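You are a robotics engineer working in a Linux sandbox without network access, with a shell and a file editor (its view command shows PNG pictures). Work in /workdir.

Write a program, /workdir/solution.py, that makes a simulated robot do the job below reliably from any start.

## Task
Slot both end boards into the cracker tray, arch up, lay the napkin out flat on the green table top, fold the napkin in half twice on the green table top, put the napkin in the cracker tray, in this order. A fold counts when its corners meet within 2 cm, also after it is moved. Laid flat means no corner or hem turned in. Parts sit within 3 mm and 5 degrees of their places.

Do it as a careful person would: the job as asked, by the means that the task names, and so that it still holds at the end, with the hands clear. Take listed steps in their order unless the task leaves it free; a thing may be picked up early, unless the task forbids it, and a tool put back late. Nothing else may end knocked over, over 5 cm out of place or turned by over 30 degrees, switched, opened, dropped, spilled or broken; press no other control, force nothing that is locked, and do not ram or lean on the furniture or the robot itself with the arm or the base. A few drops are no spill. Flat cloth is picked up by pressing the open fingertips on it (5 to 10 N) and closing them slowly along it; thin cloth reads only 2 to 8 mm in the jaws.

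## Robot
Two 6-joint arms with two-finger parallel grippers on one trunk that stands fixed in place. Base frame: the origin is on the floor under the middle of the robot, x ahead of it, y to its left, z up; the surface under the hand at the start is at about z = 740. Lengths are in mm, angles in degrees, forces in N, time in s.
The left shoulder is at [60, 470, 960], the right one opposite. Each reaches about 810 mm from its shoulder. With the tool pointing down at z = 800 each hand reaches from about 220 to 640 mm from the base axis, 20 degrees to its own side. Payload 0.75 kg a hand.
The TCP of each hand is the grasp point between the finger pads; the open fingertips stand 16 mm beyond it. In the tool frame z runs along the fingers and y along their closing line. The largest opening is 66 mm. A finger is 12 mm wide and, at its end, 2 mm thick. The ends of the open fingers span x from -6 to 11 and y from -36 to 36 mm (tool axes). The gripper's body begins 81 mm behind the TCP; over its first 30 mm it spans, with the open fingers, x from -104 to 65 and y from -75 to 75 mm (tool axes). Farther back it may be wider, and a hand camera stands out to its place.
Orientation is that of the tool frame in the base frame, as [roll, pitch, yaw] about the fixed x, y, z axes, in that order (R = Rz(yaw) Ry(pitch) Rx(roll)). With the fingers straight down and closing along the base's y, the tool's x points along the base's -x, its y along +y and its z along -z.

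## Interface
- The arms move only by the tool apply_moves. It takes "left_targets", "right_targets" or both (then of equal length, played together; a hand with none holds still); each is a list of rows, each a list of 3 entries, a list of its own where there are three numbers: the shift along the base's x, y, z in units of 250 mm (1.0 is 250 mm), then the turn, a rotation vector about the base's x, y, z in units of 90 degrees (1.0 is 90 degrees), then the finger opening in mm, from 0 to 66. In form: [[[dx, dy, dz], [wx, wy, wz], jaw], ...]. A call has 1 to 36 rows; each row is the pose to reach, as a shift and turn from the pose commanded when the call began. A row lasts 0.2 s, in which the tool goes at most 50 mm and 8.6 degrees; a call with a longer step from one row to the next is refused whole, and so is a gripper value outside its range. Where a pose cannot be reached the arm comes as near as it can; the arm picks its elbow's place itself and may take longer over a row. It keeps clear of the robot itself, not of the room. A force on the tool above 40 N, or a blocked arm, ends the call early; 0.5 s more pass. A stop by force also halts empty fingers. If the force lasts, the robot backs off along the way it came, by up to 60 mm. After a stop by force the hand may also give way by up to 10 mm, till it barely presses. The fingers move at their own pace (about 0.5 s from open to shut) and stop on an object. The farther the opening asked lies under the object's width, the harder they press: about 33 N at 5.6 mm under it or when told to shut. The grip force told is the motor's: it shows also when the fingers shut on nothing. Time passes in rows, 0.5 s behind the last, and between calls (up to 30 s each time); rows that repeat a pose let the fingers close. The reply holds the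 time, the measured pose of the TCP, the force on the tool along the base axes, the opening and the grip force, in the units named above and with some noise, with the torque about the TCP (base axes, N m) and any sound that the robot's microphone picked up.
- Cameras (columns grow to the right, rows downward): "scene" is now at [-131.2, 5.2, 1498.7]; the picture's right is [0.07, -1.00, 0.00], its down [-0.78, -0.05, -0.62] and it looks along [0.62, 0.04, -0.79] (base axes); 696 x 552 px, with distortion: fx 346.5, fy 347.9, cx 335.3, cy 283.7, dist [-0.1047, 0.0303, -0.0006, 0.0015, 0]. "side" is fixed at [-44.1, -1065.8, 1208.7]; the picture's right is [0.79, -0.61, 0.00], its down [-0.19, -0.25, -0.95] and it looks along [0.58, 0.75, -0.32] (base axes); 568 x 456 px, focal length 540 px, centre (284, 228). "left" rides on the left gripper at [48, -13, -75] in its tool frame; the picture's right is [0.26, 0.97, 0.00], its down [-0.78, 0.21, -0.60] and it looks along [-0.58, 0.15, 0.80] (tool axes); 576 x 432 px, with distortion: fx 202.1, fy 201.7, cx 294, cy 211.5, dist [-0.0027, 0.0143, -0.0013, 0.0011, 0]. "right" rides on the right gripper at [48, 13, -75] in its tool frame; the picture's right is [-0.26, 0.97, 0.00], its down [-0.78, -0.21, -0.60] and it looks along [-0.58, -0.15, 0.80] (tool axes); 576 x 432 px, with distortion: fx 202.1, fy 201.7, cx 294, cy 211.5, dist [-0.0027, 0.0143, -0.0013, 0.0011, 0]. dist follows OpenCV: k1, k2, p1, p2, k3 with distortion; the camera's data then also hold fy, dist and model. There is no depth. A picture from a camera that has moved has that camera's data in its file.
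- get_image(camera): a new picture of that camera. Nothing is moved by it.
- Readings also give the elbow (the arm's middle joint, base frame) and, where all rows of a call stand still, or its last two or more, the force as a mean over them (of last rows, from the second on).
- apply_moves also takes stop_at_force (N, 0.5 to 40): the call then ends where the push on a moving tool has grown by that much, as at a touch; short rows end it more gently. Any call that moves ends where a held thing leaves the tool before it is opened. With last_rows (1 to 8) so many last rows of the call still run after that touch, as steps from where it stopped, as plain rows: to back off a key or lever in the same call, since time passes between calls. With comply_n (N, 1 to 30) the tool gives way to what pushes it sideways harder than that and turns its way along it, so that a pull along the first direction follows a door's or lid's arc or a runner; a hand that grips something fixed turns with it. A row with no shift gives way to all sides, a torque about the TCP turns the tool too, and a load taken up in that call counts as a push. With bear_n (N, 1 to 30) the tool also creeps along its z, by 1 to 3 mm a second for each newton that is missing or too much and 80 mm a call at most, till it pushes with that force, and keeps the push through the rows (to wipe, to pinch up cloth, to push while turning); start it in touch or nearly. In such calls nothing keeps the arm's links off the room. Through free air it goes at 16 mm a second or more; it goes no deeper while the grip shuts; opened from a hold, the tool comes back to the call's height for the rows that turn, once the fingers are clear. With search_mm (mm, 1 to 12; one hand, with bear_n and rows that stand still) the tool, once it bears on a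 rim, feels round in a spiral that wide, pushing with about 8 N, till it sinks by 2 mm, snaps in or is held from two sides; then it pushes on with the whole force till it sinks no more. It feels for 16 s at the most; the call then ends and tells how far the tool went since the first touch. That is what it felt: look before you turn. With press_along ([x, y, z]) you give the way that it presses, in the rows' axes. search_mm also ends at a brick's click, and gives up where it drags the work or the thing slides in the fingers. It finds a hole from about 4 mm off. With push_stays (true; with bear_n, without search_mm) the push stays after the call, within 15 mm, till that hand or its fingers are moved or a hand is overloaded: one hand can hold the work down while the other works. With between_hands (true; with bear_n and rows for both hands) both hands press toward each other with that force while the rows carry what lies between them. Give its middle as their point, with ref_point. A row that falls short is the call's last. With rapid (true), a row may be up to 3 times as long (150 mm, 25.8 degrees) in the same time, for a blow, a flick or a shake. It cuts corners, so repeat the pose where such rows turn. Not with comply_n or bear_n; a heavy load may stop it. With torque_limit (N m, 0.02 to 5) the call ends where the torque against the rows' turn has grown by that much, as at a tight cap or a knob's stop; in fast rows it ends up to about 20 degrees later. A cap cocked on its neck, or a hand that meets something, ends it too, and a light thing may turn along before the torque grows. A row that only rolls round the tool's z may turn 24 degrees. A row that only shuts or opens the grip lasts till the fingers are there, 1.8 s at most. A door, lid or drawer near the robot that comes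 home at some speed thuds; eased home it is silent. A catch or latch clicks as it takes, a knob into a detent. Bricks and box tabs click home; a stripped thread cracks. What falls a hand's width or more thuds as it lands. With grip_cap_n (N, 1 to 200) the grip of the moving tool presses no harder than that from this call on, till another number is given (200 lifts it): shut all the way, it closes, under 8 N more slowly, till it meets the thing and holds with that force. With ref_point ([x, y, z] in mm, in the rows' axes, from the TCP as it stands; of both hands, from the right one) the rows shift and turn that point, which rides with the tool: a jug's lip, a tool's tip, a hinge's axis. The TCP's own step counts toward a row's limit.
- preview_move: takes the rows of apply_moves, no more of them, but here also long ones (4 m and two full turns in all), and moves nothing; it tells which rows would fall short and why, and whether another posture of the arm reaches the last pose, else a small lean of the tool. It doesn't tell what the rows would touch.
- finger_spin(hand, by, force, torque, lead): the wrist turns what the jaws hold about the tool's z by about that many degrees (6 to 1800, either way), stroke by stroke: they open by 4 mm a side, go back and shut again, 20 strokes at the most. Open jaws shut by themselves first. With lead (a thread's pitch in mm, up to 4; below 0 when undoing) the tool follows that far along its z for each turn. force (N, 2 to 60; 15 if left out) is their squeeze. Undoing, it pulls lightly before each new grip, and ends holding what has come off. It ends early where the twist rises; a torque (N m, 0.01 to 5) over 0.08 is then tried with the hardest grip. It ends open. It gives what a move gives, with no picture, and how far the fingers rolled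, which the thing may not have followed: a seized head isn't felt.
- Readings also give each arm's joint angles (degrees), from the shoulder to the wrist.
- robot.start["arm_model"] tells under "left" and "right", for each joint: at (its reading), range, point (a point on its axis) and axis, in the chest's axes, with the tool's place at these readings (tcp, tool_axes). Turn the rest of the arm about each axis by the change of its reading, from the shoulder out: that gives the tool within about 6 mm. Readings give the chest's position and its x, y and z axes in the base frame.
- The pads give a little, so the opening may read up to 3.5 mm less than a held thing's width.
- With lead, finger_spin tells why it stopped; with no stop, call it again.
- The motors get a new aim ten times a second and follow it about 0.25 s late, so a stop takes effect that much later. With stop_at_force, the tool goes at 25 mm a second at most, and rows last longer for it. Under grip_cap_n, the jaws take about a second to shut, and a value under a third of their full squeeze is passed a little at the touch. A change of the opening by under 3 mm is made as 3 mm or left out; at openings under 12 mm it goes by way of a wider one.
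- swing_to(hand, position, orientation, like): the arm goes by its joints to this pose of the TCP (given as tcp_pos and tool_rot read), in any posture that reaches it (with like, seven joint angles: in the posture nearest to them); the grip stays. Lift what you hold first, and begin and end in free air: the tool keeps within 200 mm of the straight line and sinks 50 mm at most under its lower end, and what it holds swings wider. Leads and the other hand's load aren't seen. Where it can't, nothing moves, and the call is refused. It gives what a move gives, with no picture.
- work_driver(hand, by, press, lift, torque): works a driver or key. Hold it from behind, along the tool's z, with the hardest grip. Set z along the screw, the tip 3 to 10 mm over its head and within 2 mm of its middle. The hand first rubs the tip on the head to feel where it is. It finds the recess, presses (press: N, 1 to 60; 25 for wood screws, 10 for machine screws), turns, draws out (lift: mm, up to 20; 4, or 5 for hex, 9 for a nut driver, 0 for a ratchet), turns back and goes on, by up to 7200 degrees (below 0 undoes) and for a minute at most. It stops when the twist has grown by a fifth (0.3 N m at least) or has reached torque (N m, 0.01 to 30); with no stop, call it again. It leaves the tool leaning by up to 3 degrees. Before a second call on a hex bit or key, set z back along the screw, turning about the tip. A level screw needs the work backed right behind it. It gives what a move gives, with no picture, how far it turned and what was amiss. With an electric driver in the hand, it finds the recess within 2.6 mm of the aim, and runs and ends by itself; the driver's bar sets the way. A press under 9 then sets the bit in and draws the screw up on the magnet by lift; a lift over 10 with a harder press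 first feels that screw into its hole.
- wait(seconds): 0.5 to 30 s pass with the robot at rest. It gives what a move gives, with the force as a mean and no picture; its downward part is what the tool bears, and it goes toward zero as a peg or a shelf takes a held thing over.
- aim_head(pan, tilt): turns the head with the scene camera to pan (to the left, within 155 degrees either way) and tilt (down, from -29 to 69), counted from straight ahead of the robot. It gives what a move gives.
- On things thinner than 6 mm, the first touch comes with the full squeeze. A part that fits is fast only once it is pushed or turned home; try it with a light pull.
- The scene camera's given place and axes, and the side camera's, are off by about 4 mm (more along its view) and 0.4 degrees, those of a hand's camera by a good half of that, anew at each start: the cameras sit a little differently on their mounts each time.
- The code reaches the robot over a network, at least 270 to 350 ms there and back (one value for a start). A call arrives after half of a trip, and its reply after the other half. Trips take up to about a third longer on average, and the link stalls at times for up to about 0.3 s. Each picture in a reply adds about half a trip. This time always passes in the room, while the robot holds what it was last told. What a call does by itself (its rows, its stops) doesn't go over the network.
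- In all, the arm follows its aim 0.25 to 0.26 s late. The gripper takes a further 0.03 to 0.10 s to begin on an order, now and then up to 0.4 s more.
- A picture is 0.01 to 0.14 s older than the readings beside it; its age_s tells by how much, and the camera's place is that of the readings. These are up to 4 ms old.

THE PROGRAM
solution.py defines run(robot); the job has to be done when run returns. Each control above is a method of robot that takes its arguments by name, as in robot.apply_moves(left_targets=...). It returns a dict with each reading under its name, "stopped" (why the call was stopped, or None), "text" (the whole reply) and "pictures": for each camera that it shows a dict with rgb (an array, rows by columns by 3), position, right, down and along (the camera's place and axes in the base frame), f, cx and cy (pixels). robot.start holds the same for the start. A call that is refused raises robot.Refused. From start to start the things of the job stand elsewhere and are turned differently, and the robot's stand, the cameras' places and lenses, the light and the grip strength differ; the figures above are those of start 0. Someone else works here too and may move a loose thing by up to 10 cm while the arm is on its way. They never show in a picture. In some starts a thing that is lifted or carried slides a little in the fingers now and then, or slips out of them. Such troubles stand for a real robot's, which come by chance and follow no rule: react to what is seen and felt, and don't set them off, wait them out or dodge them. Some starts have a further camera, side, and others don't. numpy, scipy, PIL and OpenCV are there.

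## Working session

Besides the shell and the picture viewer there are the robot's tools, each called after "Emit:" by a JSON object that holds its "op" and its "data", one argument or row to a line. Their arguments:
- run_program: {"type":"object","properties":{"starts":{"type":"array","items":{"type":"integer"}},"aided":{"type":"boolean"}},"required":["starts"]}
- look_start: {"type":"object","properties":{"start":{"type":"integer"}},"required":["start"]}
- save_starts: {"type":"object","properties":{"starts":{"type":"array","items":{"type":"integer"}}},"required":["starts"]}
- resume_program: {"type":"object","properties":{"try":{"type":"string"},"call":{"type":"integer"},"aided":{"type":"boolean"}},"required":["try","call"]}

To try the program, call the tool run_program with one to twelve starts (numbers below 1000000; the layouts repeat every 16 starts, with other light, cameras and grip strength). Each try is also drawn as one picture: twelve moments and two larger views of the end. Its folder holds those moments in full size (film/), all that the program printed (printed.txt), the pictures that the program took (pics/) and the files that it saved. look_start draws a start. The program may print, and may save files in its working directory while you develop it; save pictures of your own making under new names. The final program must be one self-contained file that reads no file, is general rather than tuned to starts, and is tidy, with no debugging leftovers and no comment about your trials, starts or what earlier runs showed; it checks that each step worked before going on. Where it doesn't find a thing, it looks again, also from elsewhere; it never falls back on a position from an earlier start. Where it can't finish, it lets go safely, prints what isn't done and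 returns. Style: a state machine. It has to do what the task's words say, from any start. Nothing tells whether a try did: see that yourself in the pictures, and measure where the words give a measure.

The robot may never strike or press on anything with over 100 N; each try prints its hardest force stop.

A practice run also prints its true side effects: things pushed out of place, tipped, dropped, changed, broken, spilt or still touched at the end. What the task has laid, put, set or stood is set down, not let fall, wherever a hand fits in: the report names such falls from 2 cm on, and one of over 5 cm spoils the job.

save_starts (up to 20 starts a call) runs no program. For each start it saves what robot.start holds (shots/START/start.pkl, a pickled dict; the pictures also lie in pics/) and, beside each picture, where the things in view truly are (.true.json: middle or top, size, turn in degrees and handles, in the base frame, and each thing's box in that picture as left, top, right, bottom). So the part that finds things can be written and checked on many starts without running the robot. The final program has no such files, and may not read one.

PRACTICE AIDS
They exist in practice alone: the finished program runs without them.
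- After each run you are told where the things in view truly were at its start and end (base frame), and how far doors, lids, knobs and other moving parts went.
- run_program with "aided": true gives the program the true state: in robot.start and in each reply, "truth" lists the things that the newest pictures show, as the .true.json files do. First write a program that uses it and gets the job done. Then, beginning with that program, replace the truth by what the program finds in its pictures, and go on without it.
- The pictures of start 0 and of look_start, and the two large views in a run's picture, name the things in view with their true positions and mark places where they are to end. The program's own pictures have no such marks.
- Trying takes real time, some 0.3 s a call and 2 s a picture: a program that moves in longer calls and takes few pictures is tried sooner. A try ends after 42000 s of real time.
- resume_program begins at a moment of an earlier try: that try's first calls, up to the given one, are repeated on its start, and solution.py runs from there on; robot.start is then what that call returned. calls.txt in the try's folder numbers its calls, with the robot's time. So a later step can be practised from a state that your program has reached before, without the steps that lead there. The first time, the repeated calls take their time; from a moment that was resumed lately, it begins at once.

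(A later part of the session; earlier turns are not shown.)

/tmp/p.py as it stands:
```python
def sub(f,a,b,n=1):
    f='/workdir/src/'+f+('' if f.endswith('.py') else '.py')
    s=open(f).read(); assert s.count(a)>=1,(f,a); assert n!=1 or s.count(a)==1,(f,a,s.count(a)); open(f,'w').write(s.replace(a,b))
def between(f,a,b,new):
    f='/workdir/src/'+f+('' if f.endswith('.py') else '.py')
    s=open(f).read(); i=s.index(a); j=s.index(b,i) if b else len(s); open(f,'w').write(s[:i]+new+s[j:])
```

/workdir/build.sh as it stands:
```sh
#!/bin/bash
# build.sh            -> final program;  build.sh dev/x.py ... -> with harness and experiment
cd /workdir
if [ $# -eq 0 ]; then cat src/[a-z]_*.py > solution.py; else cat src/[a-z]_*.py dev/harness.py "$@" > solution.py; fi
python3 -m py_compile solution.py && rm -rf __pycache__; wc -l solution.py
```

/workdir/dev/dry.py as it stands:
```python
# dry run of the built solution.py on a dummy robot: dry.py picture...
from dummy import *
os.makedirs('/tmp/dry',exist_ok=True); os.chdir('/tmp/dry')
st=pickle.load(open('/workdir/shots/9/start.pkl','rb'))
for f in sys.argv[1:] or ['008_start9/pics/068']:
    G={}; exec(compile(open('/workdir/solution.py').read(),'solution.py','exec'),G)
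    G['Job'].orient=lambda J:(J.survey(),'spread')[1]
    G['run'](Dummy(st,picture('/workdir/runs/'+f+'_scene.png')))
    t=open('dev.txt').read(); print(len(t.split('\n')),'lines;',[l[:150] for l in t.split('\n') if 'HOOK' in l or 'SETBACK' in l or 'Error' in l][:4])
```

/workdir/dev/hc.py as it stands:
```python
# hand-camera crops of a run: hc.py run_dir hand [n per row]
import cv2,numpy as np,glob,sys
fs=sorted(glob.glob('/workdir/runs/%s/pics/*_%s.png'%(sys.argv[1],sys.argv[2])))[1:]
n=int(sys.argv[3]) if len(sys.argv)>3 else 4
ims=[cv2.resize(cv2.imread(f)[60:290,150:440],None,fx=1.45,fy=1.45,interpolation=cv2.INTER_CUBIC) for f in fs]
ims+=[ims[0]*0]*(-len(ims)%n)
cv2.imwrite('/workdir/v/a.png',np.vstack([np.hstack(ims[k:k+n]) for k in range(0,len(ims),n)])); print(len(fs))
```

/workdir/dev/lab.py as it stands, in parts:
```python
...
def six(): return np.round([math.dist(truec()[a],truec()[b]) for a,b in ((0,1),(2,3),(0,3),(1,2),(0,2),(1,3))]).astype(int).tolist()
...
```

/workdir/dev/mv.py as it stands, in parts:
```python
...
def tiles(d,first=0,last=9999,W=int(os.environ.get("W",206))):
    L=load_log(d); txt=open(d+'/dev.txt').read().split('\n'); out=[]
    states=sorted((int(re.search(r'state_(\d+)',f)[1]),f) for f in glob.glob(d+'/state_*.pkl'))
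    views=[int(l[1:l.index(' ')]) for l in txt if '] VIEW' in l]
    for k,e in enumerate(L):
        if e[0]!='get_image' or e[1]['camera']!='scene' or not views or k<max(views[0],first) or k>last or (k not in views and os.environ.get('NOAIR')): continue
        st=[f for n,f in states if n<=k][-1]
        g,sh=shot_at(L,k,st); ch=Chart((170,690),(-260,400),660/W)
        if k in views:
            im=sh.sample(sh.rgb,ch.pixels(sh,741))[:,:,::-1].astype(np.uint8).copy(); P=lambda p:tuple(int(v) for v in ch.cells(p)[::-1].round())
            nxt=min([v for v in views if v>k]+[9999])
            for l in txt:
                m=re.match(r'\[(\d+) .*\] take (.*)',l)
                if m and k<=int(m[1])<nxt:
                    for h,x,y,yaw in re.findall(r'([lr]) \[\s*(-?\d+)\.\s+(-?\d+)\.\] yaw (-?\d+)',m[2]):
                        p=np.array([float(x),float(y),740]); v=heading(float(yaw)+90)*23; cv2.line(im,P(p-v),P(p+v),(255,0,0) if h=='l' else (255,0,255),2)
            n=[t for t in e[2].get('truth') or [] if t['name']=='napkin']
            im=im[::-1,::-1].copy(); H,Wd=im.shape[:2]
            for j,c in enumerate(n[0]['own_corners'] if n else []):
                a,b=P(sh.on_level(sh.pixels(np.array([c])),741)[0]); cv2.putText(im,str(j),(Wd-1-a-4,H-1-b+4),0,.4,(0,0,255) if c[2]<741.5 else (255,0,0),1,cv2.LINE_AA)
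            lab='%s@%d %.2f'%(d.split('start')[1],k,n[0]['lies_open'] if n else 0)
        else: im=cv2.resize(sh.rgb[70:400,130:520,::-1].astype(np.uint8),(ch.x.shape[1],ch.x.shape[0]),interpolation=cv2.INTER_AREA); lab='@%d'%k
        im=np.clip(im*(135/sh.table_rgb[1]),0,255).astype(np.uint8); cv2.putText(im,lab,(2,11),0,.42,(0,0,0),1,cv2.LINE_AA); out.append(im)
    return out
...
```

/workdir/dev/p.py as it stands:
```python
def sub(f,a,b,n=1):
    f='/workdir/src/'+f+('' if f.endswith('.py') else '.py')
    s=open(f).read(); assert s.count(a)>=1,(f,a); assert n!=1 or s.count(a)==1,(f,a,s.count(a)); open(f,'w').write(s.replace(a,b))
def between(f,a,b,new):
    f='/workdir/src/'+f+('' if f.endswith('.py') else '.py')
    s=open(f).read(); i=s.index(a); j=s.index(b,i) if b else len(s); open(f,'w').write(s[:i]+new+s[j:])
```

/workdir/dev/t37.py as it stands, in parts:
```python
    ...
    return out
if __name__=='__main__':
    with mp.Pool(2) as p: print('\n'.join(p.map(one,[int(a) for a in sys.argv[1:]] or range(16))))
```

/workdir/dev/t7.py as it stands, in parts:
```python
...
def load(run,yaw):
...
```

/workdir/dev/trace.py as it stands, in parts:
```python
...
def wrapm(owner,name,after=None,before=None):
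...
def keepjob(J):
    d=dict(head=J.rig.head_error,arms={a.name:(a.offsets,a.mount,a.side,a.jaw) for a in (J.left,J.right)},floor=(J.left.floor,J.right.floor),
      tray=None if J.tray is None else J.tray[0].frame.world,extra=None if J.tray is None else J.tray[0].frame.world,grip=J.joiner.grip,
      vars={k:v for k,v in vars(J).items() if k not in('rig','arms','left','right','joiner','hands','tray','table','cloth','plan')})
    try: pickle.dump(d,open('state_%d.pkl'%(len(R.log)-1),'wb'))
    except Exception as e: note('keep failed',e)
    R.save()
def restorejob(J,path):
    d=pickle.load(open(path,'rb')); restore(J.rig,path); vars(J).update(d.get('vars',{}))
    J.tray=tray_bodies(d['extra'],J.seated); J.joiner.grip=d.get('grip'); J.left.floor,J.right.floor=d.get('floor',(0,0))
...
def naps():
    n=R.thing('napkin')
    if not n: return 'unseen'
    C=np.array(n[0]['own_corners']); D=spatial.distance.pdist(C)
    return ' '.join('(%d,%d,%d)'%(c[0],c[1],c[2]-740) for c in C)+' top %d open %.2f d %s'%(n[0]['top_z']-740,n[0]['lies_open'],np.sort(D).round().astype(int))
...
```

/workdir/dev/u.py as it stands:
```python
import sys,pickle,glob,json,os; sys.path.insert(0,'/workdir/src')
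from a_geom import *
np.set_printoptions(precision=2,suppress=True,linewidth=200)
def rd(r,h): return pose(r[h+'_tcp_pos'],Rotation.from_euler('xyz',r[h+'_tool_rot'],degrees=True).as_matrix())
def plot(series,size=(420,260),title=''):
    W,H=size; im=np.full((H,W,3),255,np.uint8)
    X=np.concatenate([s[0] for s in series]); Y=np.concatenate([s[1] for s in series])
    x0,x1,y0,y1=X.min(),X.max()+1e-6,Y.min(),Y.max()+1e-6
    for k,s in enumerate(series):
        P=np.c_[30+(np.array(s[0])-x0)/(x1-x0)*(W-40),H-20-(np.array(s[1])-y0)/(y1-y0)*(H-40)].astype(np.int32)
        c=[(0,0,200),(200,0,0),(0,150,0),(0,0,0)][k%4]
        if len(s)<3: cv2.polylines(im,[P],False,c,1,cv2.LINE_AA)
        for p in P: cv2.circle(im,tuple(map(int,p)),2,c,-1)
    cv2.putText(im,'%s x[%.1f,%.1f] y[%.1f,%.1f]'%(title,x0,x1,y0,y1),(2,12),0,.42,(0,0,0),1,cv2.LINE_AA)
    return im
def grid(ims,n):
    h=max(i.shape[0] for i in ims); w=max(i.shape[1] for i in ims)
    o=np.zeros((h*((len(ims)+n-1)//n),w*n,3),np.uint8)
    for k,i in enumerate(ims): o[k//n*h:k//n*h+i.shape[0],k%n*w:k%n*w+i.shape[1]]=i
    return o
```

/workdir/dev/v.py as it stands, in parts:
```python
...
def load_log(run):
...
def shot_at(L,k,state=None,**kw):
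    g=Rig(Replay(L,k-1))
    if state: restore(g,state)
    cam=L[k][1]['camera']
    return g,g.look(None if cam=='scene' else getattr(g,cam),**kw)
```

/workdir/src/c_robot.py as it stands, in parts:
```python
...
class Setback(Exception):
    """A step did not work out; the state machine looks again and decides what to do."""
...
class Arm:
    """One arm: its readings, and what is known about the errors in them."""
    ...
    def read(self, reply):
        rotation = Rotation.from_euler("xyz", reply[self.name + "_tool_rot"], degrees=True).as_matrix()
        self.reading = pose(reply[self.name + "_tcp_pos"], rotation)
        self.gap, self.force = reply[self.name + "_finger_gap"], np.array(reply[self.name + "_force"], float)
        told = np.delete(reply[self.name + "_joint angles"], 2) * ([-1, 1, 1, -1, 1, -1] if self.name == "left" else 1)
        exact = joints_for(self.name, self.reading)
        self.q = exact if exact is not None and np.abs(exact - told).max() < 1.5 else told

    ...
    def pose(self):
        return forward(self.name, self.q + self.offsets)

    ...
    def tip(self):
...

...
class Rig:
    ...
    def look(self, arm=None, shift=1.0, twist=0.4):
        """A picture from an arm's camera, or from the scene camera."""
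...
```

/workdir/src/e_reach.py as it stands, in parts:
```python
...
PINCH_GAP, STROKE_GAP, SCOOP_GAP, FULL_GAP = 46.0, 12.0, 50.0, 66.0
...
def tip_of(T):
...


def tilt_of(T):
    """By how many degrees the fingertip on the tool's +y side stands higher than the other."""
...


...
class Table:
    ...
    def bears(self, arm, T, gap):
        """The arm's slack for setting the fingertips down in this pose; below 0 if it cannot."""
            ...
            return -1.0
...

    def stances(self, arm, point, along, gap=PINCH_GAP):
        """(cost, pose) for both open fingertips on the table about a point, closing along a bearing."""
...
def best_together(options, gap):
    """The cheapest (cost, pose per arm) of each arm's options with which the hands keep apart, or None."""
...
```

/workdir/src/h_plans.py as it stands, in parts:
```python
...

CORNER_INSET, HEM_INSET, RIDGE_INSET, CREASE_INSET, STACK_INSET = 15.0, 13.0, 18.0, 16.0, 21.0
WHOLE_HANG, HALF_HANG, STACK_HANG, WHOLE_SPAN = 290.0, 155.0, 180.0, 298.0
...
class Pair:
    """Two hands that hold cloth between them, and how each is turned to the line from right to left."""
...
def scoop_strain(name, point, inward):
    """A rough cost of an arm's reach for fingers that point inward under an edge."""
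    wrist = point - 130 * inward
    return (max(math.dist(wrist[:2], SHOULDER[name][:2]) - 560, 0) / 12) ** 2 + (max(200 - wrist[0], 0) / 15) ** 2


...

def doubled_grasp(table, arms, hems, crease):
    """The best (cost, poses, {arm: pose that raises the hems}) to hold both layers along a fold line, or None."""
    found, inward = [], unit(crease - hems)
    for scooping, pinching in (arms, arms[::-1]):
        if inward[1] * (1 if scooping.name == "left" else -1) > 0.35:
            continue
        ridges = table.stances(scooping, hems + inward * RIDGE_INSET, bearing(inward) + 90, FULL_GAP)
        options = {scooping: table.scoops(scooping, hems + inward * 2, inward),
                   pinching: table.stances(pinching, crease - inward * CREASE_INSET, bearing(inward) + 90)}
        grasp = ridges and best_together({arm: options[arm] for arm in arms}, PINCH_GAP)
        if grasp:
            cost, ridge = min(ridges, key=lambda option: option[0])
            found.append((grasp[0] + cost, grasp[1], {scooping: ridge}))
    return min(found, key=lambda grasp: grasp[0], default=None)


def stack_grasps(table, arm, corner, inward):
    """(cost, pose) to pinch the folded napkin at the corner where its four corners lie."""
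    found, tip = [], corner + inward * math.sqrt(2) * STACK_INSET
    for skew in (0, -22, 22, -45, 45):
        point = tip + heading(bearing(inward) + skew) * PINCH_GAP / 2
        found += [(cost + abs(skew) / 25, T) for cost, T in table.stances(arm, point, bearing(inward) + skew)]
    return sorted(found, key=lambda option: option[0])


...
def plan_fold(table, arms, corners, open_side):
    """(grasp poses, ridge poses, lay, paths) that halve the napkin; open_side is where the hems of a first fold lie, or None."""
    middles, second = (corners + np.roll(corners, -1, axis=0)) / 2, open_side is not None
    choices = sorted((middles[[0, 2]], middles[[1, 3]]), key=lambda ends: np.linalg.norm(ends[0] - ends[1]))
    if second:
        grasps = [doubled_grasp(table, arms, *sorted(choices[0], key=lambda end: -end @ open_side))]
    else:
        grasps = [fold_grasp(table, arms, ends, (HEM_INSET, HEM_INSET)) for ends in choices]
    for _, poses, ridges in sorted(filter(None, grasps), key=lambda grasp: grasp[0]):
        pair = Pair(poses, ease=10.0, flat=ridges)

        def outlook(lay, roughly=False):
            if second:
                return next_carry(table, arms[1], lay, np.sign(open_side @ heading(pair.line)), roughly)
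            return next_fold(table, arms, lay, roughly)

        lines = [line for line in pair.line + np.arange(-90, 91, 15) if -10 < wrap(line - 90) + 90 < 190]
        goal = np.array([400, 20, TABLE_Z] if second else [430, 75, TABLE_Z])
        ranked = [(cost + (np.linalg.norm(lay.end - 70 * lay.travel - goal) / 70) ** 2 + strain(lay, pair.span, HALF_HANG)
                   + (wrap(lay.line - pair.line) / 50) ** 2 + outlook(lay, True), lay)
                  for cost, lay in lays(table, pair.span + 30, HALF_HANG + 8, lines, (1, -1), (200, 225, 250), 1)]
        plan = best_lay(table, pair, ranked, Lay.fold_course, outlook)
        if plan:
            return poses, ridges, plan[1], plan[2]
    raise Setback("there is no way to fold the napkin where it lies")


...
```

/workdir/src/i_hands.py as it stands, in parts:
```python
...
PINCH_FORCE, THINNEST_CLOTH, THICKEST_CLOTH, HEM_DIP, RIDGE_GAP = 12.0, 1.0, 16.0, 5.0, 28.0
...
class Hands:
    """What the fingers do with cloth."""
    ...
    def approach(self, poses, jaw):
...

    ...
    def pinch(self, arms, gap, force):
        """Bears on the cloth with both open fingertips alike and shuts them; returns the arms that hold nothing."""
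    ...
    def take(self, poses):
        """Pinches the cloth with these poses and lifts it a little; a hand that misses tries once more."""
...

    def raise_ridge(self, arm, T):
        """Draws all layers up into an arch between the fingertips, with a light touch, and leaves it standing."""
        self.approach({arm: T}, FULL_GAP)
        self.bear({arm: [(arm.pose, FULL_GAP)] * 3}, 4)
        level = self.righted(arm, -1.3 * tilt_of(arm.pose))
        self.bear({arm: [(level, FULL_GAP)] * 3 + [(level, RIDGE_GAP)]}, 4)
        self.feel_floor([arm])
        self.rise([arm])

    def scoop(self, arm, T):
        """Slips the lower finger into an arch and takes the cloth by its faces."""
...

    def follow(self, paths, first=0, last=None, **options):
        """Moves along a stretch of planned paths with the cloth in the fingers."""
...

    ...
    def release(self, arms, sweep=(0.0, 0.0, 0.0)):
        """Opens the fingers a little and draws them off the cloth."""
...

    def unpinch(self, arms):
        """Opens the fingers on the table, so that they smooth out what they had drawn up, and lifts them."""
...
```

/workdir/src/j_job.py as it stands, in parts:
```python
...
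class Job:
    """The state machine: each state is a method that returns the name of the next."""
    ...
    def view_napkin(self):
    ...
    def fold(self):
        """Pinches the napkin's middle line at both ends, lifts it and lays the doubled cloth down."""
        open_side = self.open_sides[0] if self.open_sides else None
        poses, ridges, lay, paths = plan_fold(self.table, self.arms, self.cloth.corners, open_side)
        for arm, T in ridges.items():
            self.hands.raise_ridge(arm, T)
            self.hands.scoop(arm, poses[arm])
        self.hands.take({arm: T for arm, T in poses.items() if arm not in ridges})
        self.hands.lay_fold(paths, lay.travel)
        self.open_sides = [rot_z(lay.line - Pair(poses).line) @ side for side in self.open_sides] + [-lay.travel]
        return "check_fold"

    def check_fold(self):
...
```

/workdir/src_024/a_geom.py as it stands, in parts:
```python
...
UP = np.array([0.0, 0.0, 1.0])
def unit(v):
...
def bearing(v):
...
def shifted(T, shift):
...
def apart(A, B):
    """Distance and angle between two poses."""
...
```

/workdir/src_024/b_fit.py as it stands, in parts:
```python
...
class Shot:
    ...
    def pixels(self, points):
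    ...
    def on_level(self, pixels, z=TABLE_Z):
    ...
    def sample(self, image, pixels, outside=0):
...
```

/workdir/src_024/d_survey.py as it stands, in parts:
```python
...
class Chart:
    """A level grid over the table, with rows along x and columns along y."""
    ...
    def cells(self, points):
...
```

View /workdir/v/a.png

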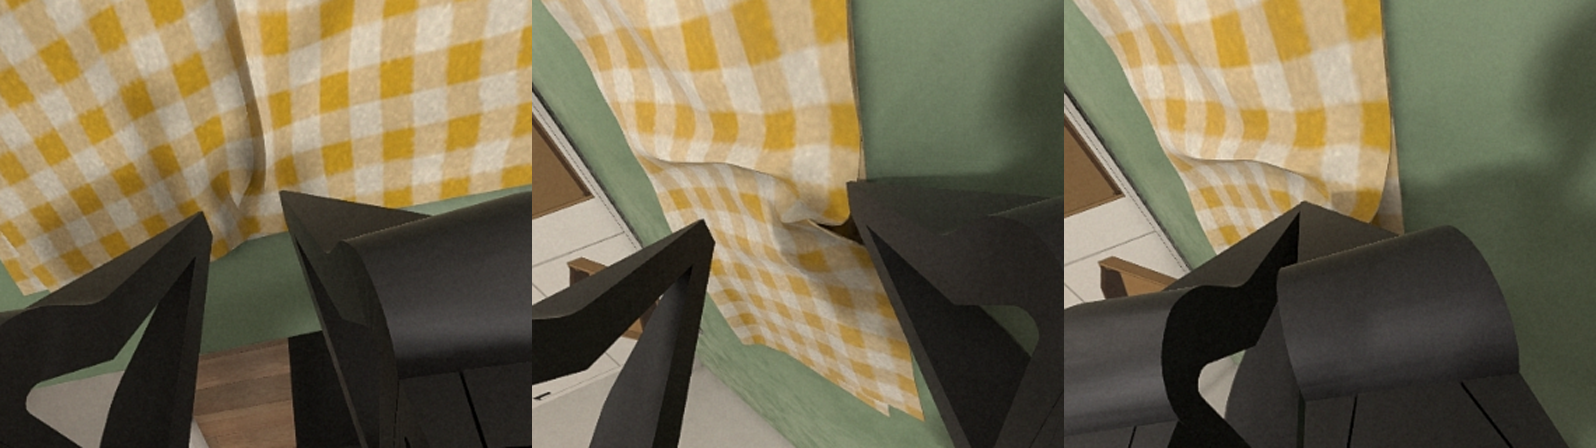

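```bash
cd /workdir/dev; cat > lg.py <<'E'
# lg.py run first last [hand]: per call pose, force, gap, napkin corners
from v import *
L=pickle.load(open(glob.glob('/workdir/runs/%s*'%sys.argv[1])[0]+'/log.pkl','rb'))
st=sorted(glob.glob(glob.glob('/workdir/runs/%s*'%sys.argv[1])[0]+'/state_*.pkl'))[-1]; d=pickle.load(open(st,'rb'))
for k in range(int(sys.argv[2]),min(int(sys.argv[3])+1,len(L))):
    n,a,r,_=L[k]
    if 'left_tcp_pos' not in r: print(k,n,a.get('camera'),r.get('refused','')[:150]); continue
    out='%d %s'%(k,{x:y for x,y in a.items() if x in('bear_n','stop_at_force')} or '')
    for h in ('left','right'):
        if h+'_targets' in a:
            A=Arm(h,r); A.offsets=d['arms'][h][0]; out+=' %s[%d] j%d tip %s tilt %.1f F %s gap %.1f'%(h[0],len(a[h+'_targets']),a[h+'_targets'][-1][2],A.tip.round().astype(int),tilt_of(A.pose),A.force.round().astype(int),A.gap)
    t=[t for t in r.get('truth') or [] if t['name']=='napkin']
    print(out,' '.join('(%d,%d,%d)'%(c[0],c[1],c[2]-740) for c in t[0]['own_corners']) if t else '','top %d'%(t[0]['top_z']-740) if t else '',str(r['stopped'] or '')[:80])
E
python3 lg.py 040 14 25; echo; python3 lg.py 039 2 9; python3 lg.py 032 2 10
```

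```text
14  r[33] j66 tip [343  40 790] tilt -0.4 F [0 1 2] gap 65.7 (326,212,2) (325,-136,2) (327,-137,1) (328,210,1) top 10 
15  r[2] j66 tip [346  40 754] tilt 0.2 F [-4 -8  2] gap 65.7 (326,212,2) (325,-136,2) (327,-137,1) (328,210,1) top 10 
16  r[1] j66 tip [347  39 746] tilt -0.1 F [0 1 2] gap 65.7 (326,212,2) (325,-136,2) (327,-137,1) (328,210,1) top 10 
17 {'bear_n': 4} r[3] j66 tip [347  39 746] tilt -0.4 F [-1  0  7] gap 65.9 (326,212,2) (325,-136,2) (327,-137,1) (328,210,1) top 10 
18 {'bear_n': 4} r[4] j28 tip [350  41 746] tilt -0.0 F [-4 -7  7] gap 27.0 (299,182,1) (310,-110,3) (318,-127,1) (321,204,1) top 22 
19  r[4] j28 tip [348  38 807] tilt 0.3 F [ 0 -1 -2] gap 26.8 (299,182,1) (310,-111,3) (318,-128,1) (322,205,1) top 23 
20 get_image right 
21  r[22] j50 tip [304  40 803] tilt -41.3 F [ 0 -2  3] gap 49.8 (299,182,1) (310,-111,3) (318,-128,1) (322,205,1) top 23 
22  r[5] j50 tip [343  40 766] tilt -42.1 F [-2 -7  1] gap 49.8 (299,182,1) (310,-111,3) (318,-128,1) (322,205,1) top 23 
23 get_image right 
24  r[2] j0 tip [343  41 766] tilt -42.1 F [-2 -6  2] gap 0.0 (299,182,1) (310,-111,3) (318,-128,1) (322,205,1) top 30 
25 get_image right 

2  l[26] j66 tip [506 103 787] tilt -0.2 F [1 0 2] gap 65.5 r[26] j66 tip [380  69 792] tilt -0.1 F [1 1 2] gap 65.9 (460,271,1) (553,-64,1) (555,-66,6) (466,269,1) top 14 
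3  l[2] j66 tip [508 102 755] tilt -0.1 F [-7  6  2] gap 65.5 r[2] j66 tip [380  69 754] tilt -0.1 F [-1  0  2] gap 65.9 (460,271,1) (553,-64,1) (555,-66,6) (466,269,1) top 14 
4  l[1] j66 tip [509 106 745] tilt -0.0 F [-2  2  2] gap 65.5 r[1] j66 tip [383  67 746] tilt 0.1 F [1 4 3] gap 65.9 (460,271,1) (553,-64,1) (555,-66,6) (466,269,1) top 14 
5 {'bear_n': 4} l[3] j66 tip [509 107 744] tilt 0.2 F [-6  5  6] gap 65.5 r[3] j66 tip [384  68 746] tilt 0.3 F [-2  0  5] gap 65.9 (460,271,1) (554,-63,1) (556,-65,5) (466,269,1) top 13 
6 {'bear_n': 4} l[4] j24 tip [516 101 744] tilt -2.1 F [ 3 -2  7] gap 22.6 r[4] j24 tip [387  70 746] tilt 0.1 F [-2 -6  6] gap 23.8 (482,248,1) (544,-61,1) (545,-61,6) (488,245,1) top 19 
7 {'bear_n': 4} l[1] j0 tip [515 102 744] tilt -2.0 F [ 1 -1  4] gap 11.0 r[1] j0 tip [388  71 746] tilt 0.2 F [-3 -7  8] gap 11.0 (487,243,1) (547,-56,1) (549,-54,6) (492,240,1) top 20 
8  l[6] j17 tip [517 100 749] tilt -27.3 F [ 2 -2  6] gap 17.1 r[6] j17 tip [387  69 750] tilt 25.9 F [2 7 0] gap 17.7 (489,244,1) (547,-59,1) (549,-57,6) (494,240,1) top 21 
9  l[2] j0 tip [516 101 747] tilt -26.9 F [ 1 -1  6] gap 10.8 r[2] j0 tip [387  67 749] tilt 25.5 F [2 3 0] gap 11.0 (486,243,1) (547,-59,1) (549,-57,7) (493,238,1) top 19 Traceback (most recent call last):
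  File "/workdir/dev/lg.py", line 4, in <module>
    st=sorted(glob.glob(glob.glob('/workdir/runs/%s*'%sys.argv[1])[0]+'/state_*.pkl'))[-1]; d=pickle.load(open(st,'rb'))
       ~~~~~~~~~~~~~~~~~~~~~~~~~~~~~~~~~~~~~~~~~~~~~~~~~~~~~~~~~~~~~~~~~~~~~~~~~~~~~~~^^^^
IndexError: list index out of range
```

```bash
cd /workdir; for r in 035 036 037 038; do echo == $r; cut -c1-200 runs/${r}_start0/printed.txt; done; cd dev; python3 - <<'E'
import cv2,glob,numpy as np
fs=sorted(glob.glob('/workdir/runs/035_start0/pics/*_left.png'))[1:]+sorted(glob.glob('/workdir/runs/036_start0/pics/*_left.png'))[1:]
ims=[cv2.resize(cv2.imread(f)[60:290,150:440],None,fx=1.1,fy=1.1,interpolation=cv2.INTER_CUBIC) for f in fs]; n=5
ims+=[ims[0]*0]*(-len(ims)%n); print(len(fs))
cv2.imwrite('/workdir/v/a.png',np.vstack([np.hstack(ims[k:k+n]) for k in range(0,len(ims),n)]))
E
```

```text
== 035
bear (38, 30, 50) [[6, -2, 0], [2, -2, 5], [460, 271, 741]] gap 29.4 tip [432. 264. 751.] F [-9.  6. 14.]
swept [[6, 2, 0], [2, -2, 5], [462, 262, 741]] gap 29.4 tip [439. 240. 752.] F [-4.  2.  5.]
swept [[7, 3, 7], [2, -1, 5], [465, 244, 747]] gap 29.3 tip [448. 216. 752.] F [-4.  3.  7.]
shut [[-3, 11, 27], [2, -2, 4], [472, 229, 740]] gap 2.1 tip [448. 214. 747.] F [-4.  3.  7.]
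30 up [[-2, 9, 31], [2, -2, 4], [467, 229, 763]] gap 2.1 tip [443. 214. 771.] F [ 4. -2. -4.]
100 up [[-1, 5, 34], [1, -2, 4], [477, 209, 838]] gap 2.1 tip [453. 195. 846.] F [ 0.  1. -3.]
calls 16 sim 238 real 178
== 036
bear (4, 46, 0) [[6, -2, 0], [2, -2, 5], [460, 271, 741]] gap 46.0 tip [431. 247. 742.] F [-5.  3. 12.]
shut [[-1, -1, 15], [5, 14, 5], [459, 266, 740]] gap 9.5 tip [435. 248. 744.] F [-1.  3. 10.]
30 up [[-7, -1, -3], [5, 14, 5], [456, 265, 769]] gap 1.7 tip [434. 246. 773.] F [ 0.  1. -3.]
100 up [[-5, -1, -5], [5, 13, 5], [460, 248, 842]] gap 1.7 tip [439. 229. 843.] F [ 0.  0. -3.]
calls 12 sim 233 real 123
== 037
l [485.  98.] yaw 106 lean 0 r [381.  68.] yaw -164 lean 40 shut [337, 325, 15, 5] [1.5, 2.1]
air (328,-94,1) (412,-144,1) (531,-135,57) (486,-109,11) top 191 o [1.5, 1.9]
end [73, 41, 188, 118, 181, 136] (335,-91,1) (408,-91,1) (501,-18,3) (487,20,1) top 37 open 0.33 d [ 41  73 118 1
calls 15 sim 255 real 246
== 038
l [494.  94.] yaw 106 lean 5 r [381.  68.] yaw 16 lean 35 shut [342, 318, 24, 8] [1.7, 2.1]
air (417,-68,1) (397,-128,1) (514,-116,26) (482,-88,3) top 184 ope [1.7, 2.1]
end [62, 16, 80, 123, 69, 130] (408,-31,1) (395,-87,24) (457,17,1) (469,19,12) top 38 open 0.28 d [ 16  62  69 
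calls 17 sim 264 real 243
8
```

View /workdir/v/a.png

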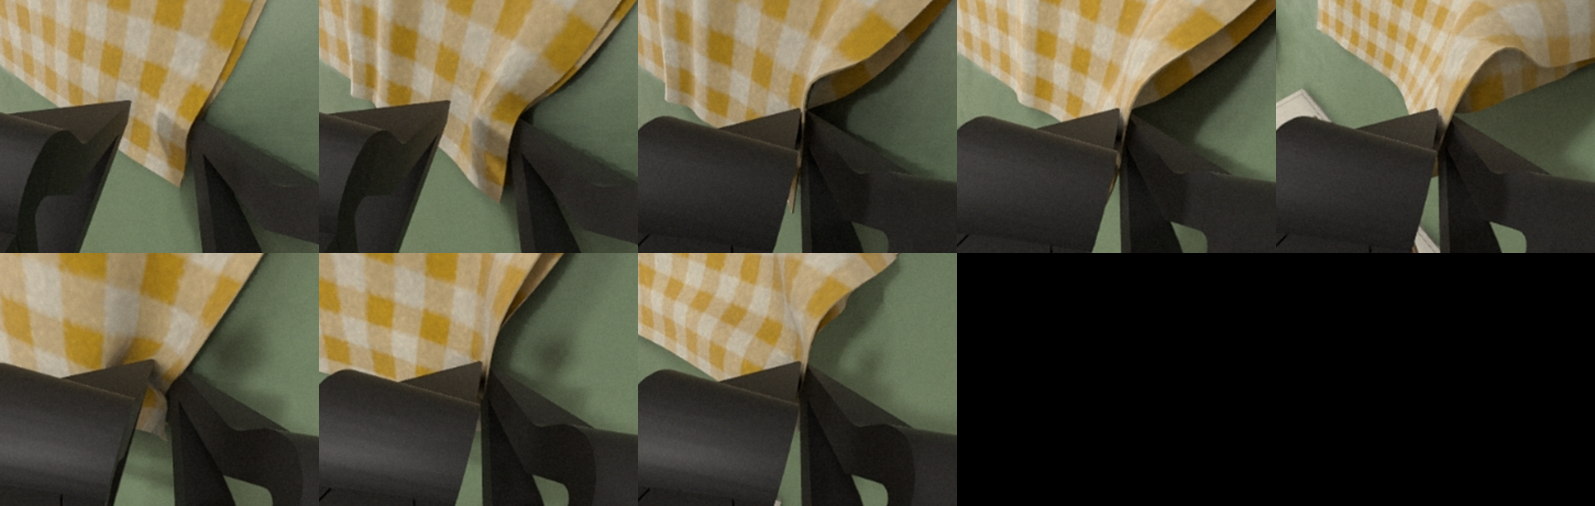

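```bash
cd /workdir
cat > /tmp/ed.py <<'E'
exec(open('/tmp/p.py').read())
between('h_plans','def doubled_grasp(','def stack_grasps(','''def doubled_grasp(table, arms, hems, crease):
    """The best (cost, poses, {arm: pose that draws the upper hem back}) to lift two layers by a fold line, or None."""
    found, inward = [], unit(crease - hems)
    along = bearing(inward) + 90
    for at_hems, at_crease in (arms, arms[::-1]):
        if inward[1] * (1 if at_hems.name == "left" else -1) > 0.35:
            continue
        upper = [(cost, T) for cost, T in table.stances(at_hems, hems + inward * UPPER_INSET, along)
                 if table.bears(at_hems, shifted(T, inward * UPPER_SHIFT), PINCH_GAP) > 0]
        options = {at_hems: [(cost, T) for cost, T in table.stances(at_hems, hems + inward * LOWER_INSET, along)
                             if T[:3, 2] @ inward > 0.3],
                   at_crease: table.stances(at_crease, crease - inward * CREASE_INSET, along)}
        grasp = upper and best_together({arm: options[arm] for arm in arms}, PINCH_GAP)
        if grasp:
            cost, first = min(((cost + apart(T, grasp[1][at_hems])[1] / 90, T) for cost, T in upper), key=lambda option: option[0])
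            found.append((grasp[0] + cost, grasp[1], {at_hems: (first, inward * UPPER_SHIFT)}))
    return min(found, key=lambda grasp: grasp[0], default=None)


''')
sub('h_plans','CORNER_INSET, HEM_INSET, RIDGE_INSET, CREASE_INSET, STACK_INSET = 15.0, 13.0, 18.0, 16.0, 21.0','CORNER_INSET, HEM_INSET, CREASE_INSET, STACK_INSET = 15.0, 13.0, 16.0, 21.0\nUPPER_INSET, UPPER_SHIFT, LOWER_INSET = 18.0, 20.0, 6.0')
sub('h_plans','pair = Pair(poses, ease=10.0, flat=ridges)','pair = Pair(poses, ease=10.0)')
sub('h_plans','wrist = point - 130 * inward','wrist = point - 70 * inward')
sub('j_job','''        for arm, T in ridges.items():
            self.hands.raise_ridge(arm, T)
            self.hands.scoop(arm, poses[arm])
        self.hands.take({arm: T for arm, T in poses.items() if arm not in ridges})
''','''        for arm, (T, shift) in ridges.items():
            self.hands.shift_upper(arm, T, shift)
        self.hands.take(poses)
''')
sub('i_hands','    def raise_ridge(self','''    def shift_upper(self, arm, T, shift):
        """Pinches the upper layer alone, sets it down this far on and smooths it again."""
        self.approach({arm: T}, PINCH_GAP)
        if self.pinch([arm], PINCH_GAP, PINCH_FORCE):
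            self.unpinch([arm])
            raise Setback("the fingers did not get hold of the upper layer")
        start = shifted(arm.pose, (tip_of(T) - arm.tip) * [1, 1, 0])
        self.follow({arm: [shifted(arm.pose, UP * 22 + start[:3, 3] - arm.pose[:3, 3] + 0 * shift)]}, speed=80)
        self.follow({arm: [shifted(start, shift + UP * height) for height in (14, 3)]}, speed=50)
        self.unpinch([arm])

    def raise_ridge(self''')
E
python3 /tmp/ed.py
cat > dev/e26.py <<'E'
def experiment(R):
    J=Job(R); restorejob(J,'/workdir/runs/040_start0/state_13.pkl'); J.view_napkin(); globals()['next_carry']=lambda *a:0
    H=J.hands
    wrapm(Hands,'shift_upper',lambda r,H,a,T,s:(print('shifted',six(),naps()[:62]),J.rig.look(a)))
    wrapm(Hands,'pinch',lambda r,H,p,*a:J.rig.look(J.right),before=lambda H,p,*a:J.rig.look(J.right) if len(p)==2 else 0)
    def lay_fold(H,paths,travel):
        print('took',six()); J.rig.look(J.right)
        H.follow(paths, 0, -4, speed=130, hold=3); print('air',naps()[:66],[a.gap for a in paths]); J.rig.look(); J.rig.look(J.right)
        H.follow(paths, -4, None, speed=110); print('laid',six()); J.rig.look(J.right); H.release(paths,14*travel)
    Hands.lay_fold=lay_fold
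    J.fold(); J.check_fold(); print('end',six(),naps()[:80]); keepjob(J)
E
./build.sh dev/trace.py dev/lab.py dev/e26.py; ls runs/040_start0/pics runs/040_start0/*.pkl | tr '\n' ' '; cd dev; f=$(ls ../runs/040_start0/pics/*_scene.png | tail -1); python3 dry.py 040_start0/pics/$(basename $f _scene.png);  grep "take\|lay" /tmp/dry/dev.txt | cut -c1-200; tail -3 ../runs/040_start0/calls.txt; grep -n get_image ../runs/040_start0/calls.txt | tail -8
```

```text
2372 solution.py
runs/040_start0/log.pkl runs/040_start0/state_1.pkl runs/040_start0/state_11.pkl runs/040_start0/state_13.pkl  runs/040_start0/pics: 081_scene.json 081_scene.png 082_scene.json 082_scene.png 097_scene.json 097_scene.png 105_right.json 105_right.png 109_right.json 109_right.png 111_right.json 111_right.png shifted [348, 347, 6, 6, 350, 344] unseen
took [348, 347, 6, 6, 350, 344]
air unseen [2, 2]
laid [348, 347, 6, 6, 350, 344]
end [348, 347, 6, 6, 350, 344] unseen
calls 31 sim 50 real 2
18 lines; []
[2 t4 r1] lay end [380.  86.] line 0 travel [0. 1.] run 250
[13 t21 r1] take l [488.  38.] yaw 179 lean 15 r [333.  39.] yaw 179 lean 25
89 246.5 s apply_moves
90 248.3 s apply_moves
91 253.1 s apply_moves
43:43 114.9 s get_image
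51:51 138.2 s get_image
59:59 160.7 s get_image
60:60 161.2 s get_image
72:72 201.0 s get_image
79:79 219.9 s get_image
82:82 228.0 s get_image
84:84 230.1 s get_image
```

```bash
cd /workdir; tail -12 solution.py | cut -c1-150; sed -n '70,74p' runs/040_start0/calls.txt; ls runs | tail -3
```

```text
    J.view_napkin(); print('end',six(),naps()[:80]); keepjob(J)
def experiment(R):
    J=Job(R); restorejob(J,'/workdir/runs/040_start0/state_13.pkl'); J.view_napkin(); globals()['next_carry']=lambda *a:0
    H=J.hands
    wrapm(Hands,'shift_upper',lambda r,H,a,T,s:(print('shifted',six(),naps()[:62]),J.rig.look(a)))
    wrapm(Hands,'pinch',lambda r,H,p,*a:J.rig.look(J.right),before=lambda H,p,*a:J.rig.look(J.right) if len(p)==2 else 0)
    def lay_fold(H,paths,travel):
        print('took',six()); J.rig.look(J.right)
        H.follow(paths, 0, -4, speed=130, hold=3); print('air',naps()[:66],[a.gap for a in paths]); J.rig.look(); J.rig.look(J.right)
        H.follow(paths, -4, None, speed=110); print('laid',six()); J.rig.look(J.right); H.release(paths,14*travel)
    Hands.lay_fold=lay_fold
    J.fold(); J.check_fold(); print('end',six(),naps()[:80]); keepjob(J)
70 195.1 s apply_moves
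71 200.5 s apply_moves
72 201.0 s get_image
73 211.3 s apply_moves
74 212.7 s apply_moves
038_start0
039_start0
040_start0
```

Emit:
{"op": "resume_program", "data": {
  "try": "040_start0",
  "call": 72,
  "aided": true
}}

```text
start 0: the program ran to its end; ended at 271 s after 30 calls; force stops 0; side effects: none; picture: runs/041_start0/film.png
truly, at the start (base frame, mm): cracker tray middle [418.0, -350.0, 761.0], turned -8.0 degrees; end board middle [612.0, -293.0, 775.0], turned -100.0 degrees; end board middle [655.0, -301.0, 775.0], turned -100.0 degrees; napkin middle [425.0, 376.0, 759.0], its own corners [[376.0, 390.0, 740.0], [350.0, 308.0, 741.0], [526.0, 376.0, 741.0], [437.0, 501.0, 741.0]], 28% lying open; green table top top [595.0, 40.0, 740.0], turned -90.0 degrees; cracker tray top [418.0, -350.0, 748.0], turned -8.0 degrees; pineapple pulp bundle middle [365.0, -740.0, 763.0], turned -90.0 degrees; small saucer middle [365.0, -740.0, 748.0], turned -90.0 degrees; juice glass middle [345.0, -855.0, 765.0], turned -90.0 degrees; wooden piston middle [400.0, -635.0, 763.0], turned -90.0 degrees; perforated sleeve middle [535.0, -665.0, 775.0], turned -90.0 degrees; juice pan middle [519.0, -815.0, 753.0], turned -90.0 degrees; press frame middle [472.0, -1040.0, 858.0], turned -90.0 degrees
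truly, at the end (base frame, mm): cracker tray middle [418.0, -350.0, 761.0], turned -8.0 degrees; end board middle [612.0, -293.0, 775.0], turned -100.0 degrees; end board middle [655.0, -301.0, 775.0], turned -100.0 degrees; napkin middle [382.0, 13.0, 745.0], its own corners [[285.0, -50.0, 741.0], [305.0, -71.0, 743.0], [307.0, -74.0, 741.0], [304.0, -69.0, 741.0]], 27% lying open; green table top top [595.0, 40.0, 740.0], turned -90.0 degrees; cracker tray top [418.0, -350.0, 748.0], turned -8.0 degrees; wooden piston middle [400.0, -635.0, 763.0], turned -90.0 degrees; pineapple pulp bundle middle [365.0, -740.0, 763.0], turned -90.0 degrees; small saucer middle [365.0, -740.0, 748.0], turned -90.0 degrees; perforated sleeve middle [535.0, -665.0, 775.0], turned -90.0 degrees
shifted [305, 309, 2, 5, 310, 304] (318,194,2) (314,-111,3) (315,-116,1) (319,193,1) top 23 open 
took [302, 303, 2, 1, 303, 302]
air (286,-158,23) (304,-164,22) (310,-158,16) (297,-156,21) top 190 op [1.5, 1.7]
laid [28, 6, 26, 4, 32, 4]
end [29, 6, 27, 4, 33, 3] (285,-50,1) (305,-71,3) (307,-74,1) (304,-69,1) top 25 open 0.27 d [ 3  4  6 27 
calls 30 sim 270 real 521
```

```bash
cd /workdir/dev; python3 lg.py 041 2 29; python3 hc.py 041_start0 right 4
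```

```text
2  r[23] j46 tip [346  40 789] tilt 0.4 F [1 2 2] gap 46.0 (326,212,2) (325,-136,2) (327,-137,1) (328,210,1) top 10 
3  r[2] j46 tip [348  38 755] tilt -0.1 F [1 1 3] gap 46.0 (326,212,2) (325,-136,2) (327,-137,1) (328,210,1) top 10 
4  r[1] j46 tip [346  39 746] tilt 0.1 F [2 1 3] gap 46.0 (326,212,2) (325,-136,2) (327,-137,1) (328,210,1) top 10 
5 {'bear_n': 12.0} r[3] j46 tip [347  41 745] tilt 0.5 F [-3 -6 14] gap 46.4 (326,212,2) (324,-134,2) (325,-136,1) (328,210,1) top 9 
6 {'bear_n': 12.0} r[4] j0 tip [350  46 745] tilt 0.7 F [-2 -4 14] gap 7.8 (314,196,2) (307,-103,2) (309,-107,1) (316,196,1) top 34 
7 get_image right 
8  r[2] j0 tip [340  30 749] tilt -0.9 F [ 4 10 -3] gap 2.5 (311,185,2) (308,-107,3) (310,-112,1) (313,185,1) top 53 
9  r[5] j0 tip [366  40 749] tilt 1.0 F [-4 -9  2] gap 2.5 (313,185,2) (309,-92,3) (310,-99,1) (316,184,1) top 37 
10 {'bear_n': 5} r[3] j46 tip [368  42 746] tilt 1.6 F [-1  0  3] gap 46.2 (317,194,2) (313,-107,3) (314,-113,1) (319,193,1) top 26 
11  r[4] j46 tip [367  39 815] tilt 0.8 F [ 1  2 -2] gap 46.2 (318,194,2) (314,-111,3) (315,-116,1) (319,193,1) top 23 
12 get_image right 
13  l[23] j46 tip [493  38 790] tilt -0.2 F [ 2 -2  1] gap 45.6 r[23] j46 tip [332  42 785] tilt 0.1 F [2 0 1] gap 46.2 (318,194,2) (314,-111,3) (315,-116,1) (319,193,1) top 23 
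14  l[2] j46 tip [488  39 752] tilt -0.0 F [-1  2  2] gap 45.6 r[2] j46 tip [332  39 759] tilt 0.0 F [0 1 2] gap 46.2 (318,194,2) (314,-111,3) (315,-116,1) (319,193,1) top 23 
15  l[2] j46 tip [490  36 747] tilt -0.1 F [-7  8  2] gap 45.6 r[2] j46 tip [334  40 749] tilt 0.1 F [-2 -4  1] gap 46.2 (318,194,2) (314,-111,3) (315,-116,1) (319,193,1) top 23 
16 get_image right 
17 {'bear_n': 12.0} l[3] j46 tip [494  33 744] tilt -0.6 F [-6  7 11] gap 45.8 r[3] j46 tip [335  42 745] tilt 0.8 F [ -6 -10  12] gap 46.4 (322,195,2) (314,-111,3) (315,-116,1) (322,194,1) top 21 
18 {'bear_n': 12.0} l[4] j0 tip [495  29 744] tilt -0.4 F [ 1 -1  2] gap 1.5 r[4] j0 tip [335  46 744] tilt 0.0 F [0 1 1] gap 1.7 (345,195,1) (322,-108,2) (321,-108,1) (344,195,1) top 28 stopped in row 4 (right hand): the held thing left the tool; the commanded pose 
19 get_image right 
20  l[3] j0 tip [498  25 763] tilt -0.3 F [-6  6  0] gap 1.5 r[3] j0 tip [336  46 756] tilt 0.3 F [ 1  0 -3] gap 1.7 (347,194,2) (321,-107,2) (321,-108,1) (345,194,1) top 39 
21 get_image right 
22  l[20] j0 tip [ 451 -165  913] tilt -44.8 F [-6  9  1] gap 1.5 r[20] j0 tip [ 304 -164  909] tilt -0.1 F [ 2  6 -1] gap 1.7 (286,-158,23) (304,-164,22) (310,-158,16) (297,-156,21) top 190 
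23 get_image scene 
24 get_image right 
25  l[16] j0 tip [457  85 747] tilt 0.1 F [-6  6  1] gap 1.5 r[16] j0 tip [309  84 749] tilt -0.4 F [-2 -9  2] gap 1.7 (285,-50,1) (304,-71,3) (307,-73,1) (304,-68,1) top 32 
26 get_image right 
27  l[2] j16 tip [457  84 747] tilt 0.1 F [-5  4  3] gap 15.6 r[2] j16 tip [309  83 749] tilt -0.6 F [-2 -8  1] gap 15.8 (285,-50,1) (304,-71,3) (306,-73,1) (304,-69,1) top 25 
28  l[4] j16 tip [455 100 818] tilt 0.1 F [ 0  0 -3] gap 15.6 r[4] j16 tip [313 101 819] tilt -0.1 F [ 0 -1 -2] gap 15.8 (285,-50,1) (305,-71,3) (307,-74,1) (304,-69,1) top 25 
29  l[27] j16 tip [ 265  478 1062] tilt -0.1 F [ 2 -1  2] gap 15.6 r[27] j16 tip [ 266 -522 1061] tilt 0.1 F [-3  2 -2] gap 15.8 (285,-50,1) (305,-71,3) (307,-74,1) (304,-69,1) top 25 
6
```

View /workdir/v/a.png

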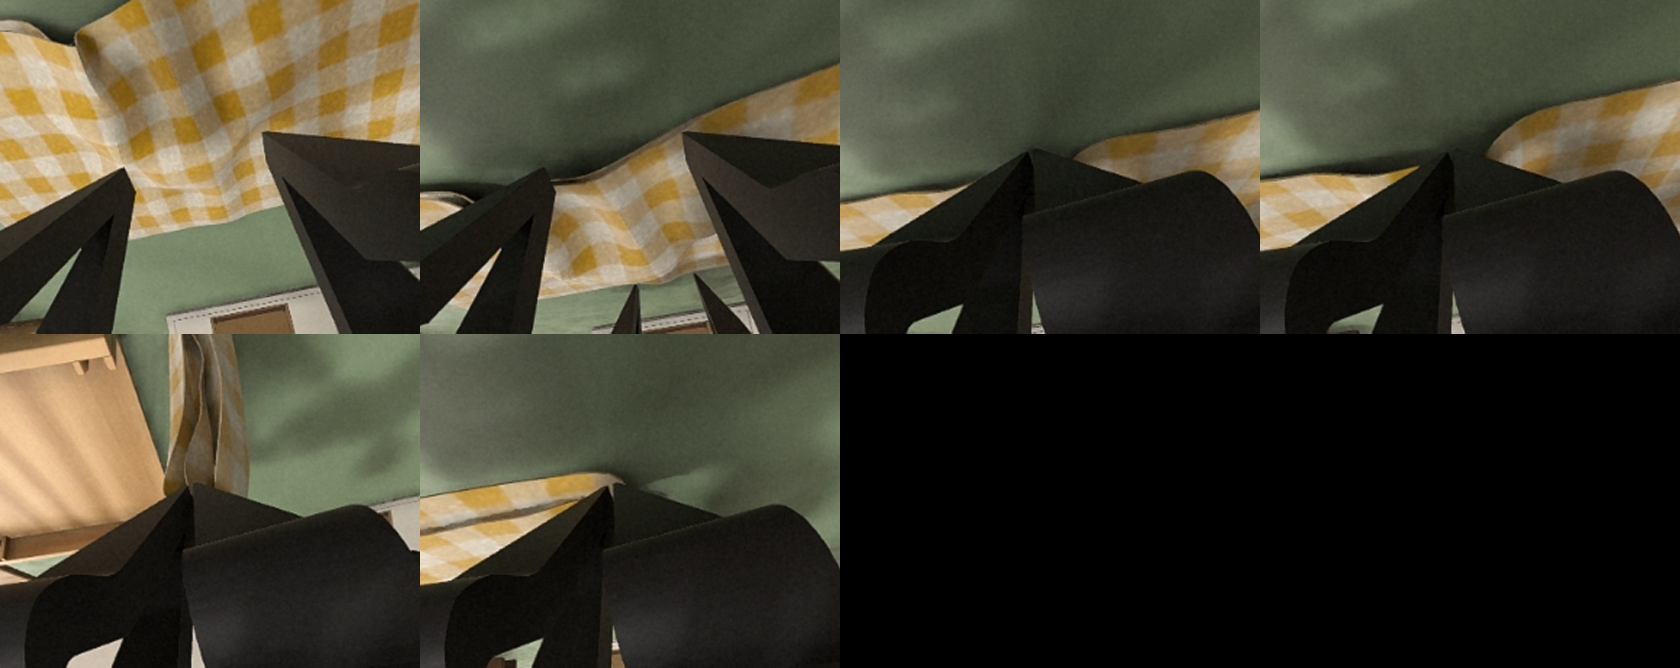

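```bash
cd /workdir/dev; cat > zz.py <<'E'
# zz.py run_dir... : last scene picture of each run, rectified round the napkin, with true corners
from v import *
def tile(d,k=None,R=140,cell=.7):
    d=glob.glob('/workdir/runs/%s*'%d)[0]; L=load_log(d)
    ks=[i for i,e in enumerate(L) if e[0]=='get_image' and e[1]['camera']=='scene']; k=ks[-1] if k is None else k
    st=sorted(glob.glob(d+'/state_*.pkl'),key=lambda f:int(re.search(r'state_(\d+)',f)[1]))[-1]
    g,sh=shot_at(L,k,st); n=[t for t in L[k][2]['truth'] if t['name']=='napkin'][0]; c=n['centre']
    ch=Chart((c[0]-R,c[0]+R),(c[1]-R,c[1]+R),cell)
    im=sh.sample(sh.rgb,ch.pixels(sh,742))[::-1,::-1,::-1].astype(np.uint8).copy(); H,W=im.shape[:2]
    for j,p in enumerate(n['own_corners']):
        a,b=ch.cells(sh.on_level(sh.pixels(np.array([p])),742)[0])[::-1]; cv2.circle(im,(int(W-1-a),int(H-1-b)),2,[(0,0,255),(255,0,0),(255,0,255),(0,0,0)][j],-1)
    cv2.putText(im,os.path.basename(d)+'@%d'%k,(2,12),0,.45,(0,0,0),1,cv2.LINE_AA); return im[:400,:400]
if __name__=='__main__':
    ims=[tile(*(a.split('@')[:1]+[int(x) for x in a.split('@')[1:]])) for a in sys.argv[1:]]; n=min(len(ims),4); ims+=[ims[0]*0]*(-len(ims)%n)
    cv2.imwrite('/workdir/v/a.png',grid(ims,n))
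E
python3 zz.py 041 039; python3 - <<'E'
import cv2,glob,numpy as np
a=cv2.imread('/workdir/v/a.png'); fs=sorted(glob.glob('/workdir/runs/041_start0/pics/*_right.png'))[-2:]
ims=[cv2.resize(cv2.imread(f)[0:260,40:380],(523,400),interpolation=cv2.INTER_CUBIC) for f in fs]
cv2.imwrite('/workdir/v/a.png',np.hstack([a]+ims))
E
```

```text
(no output)
```

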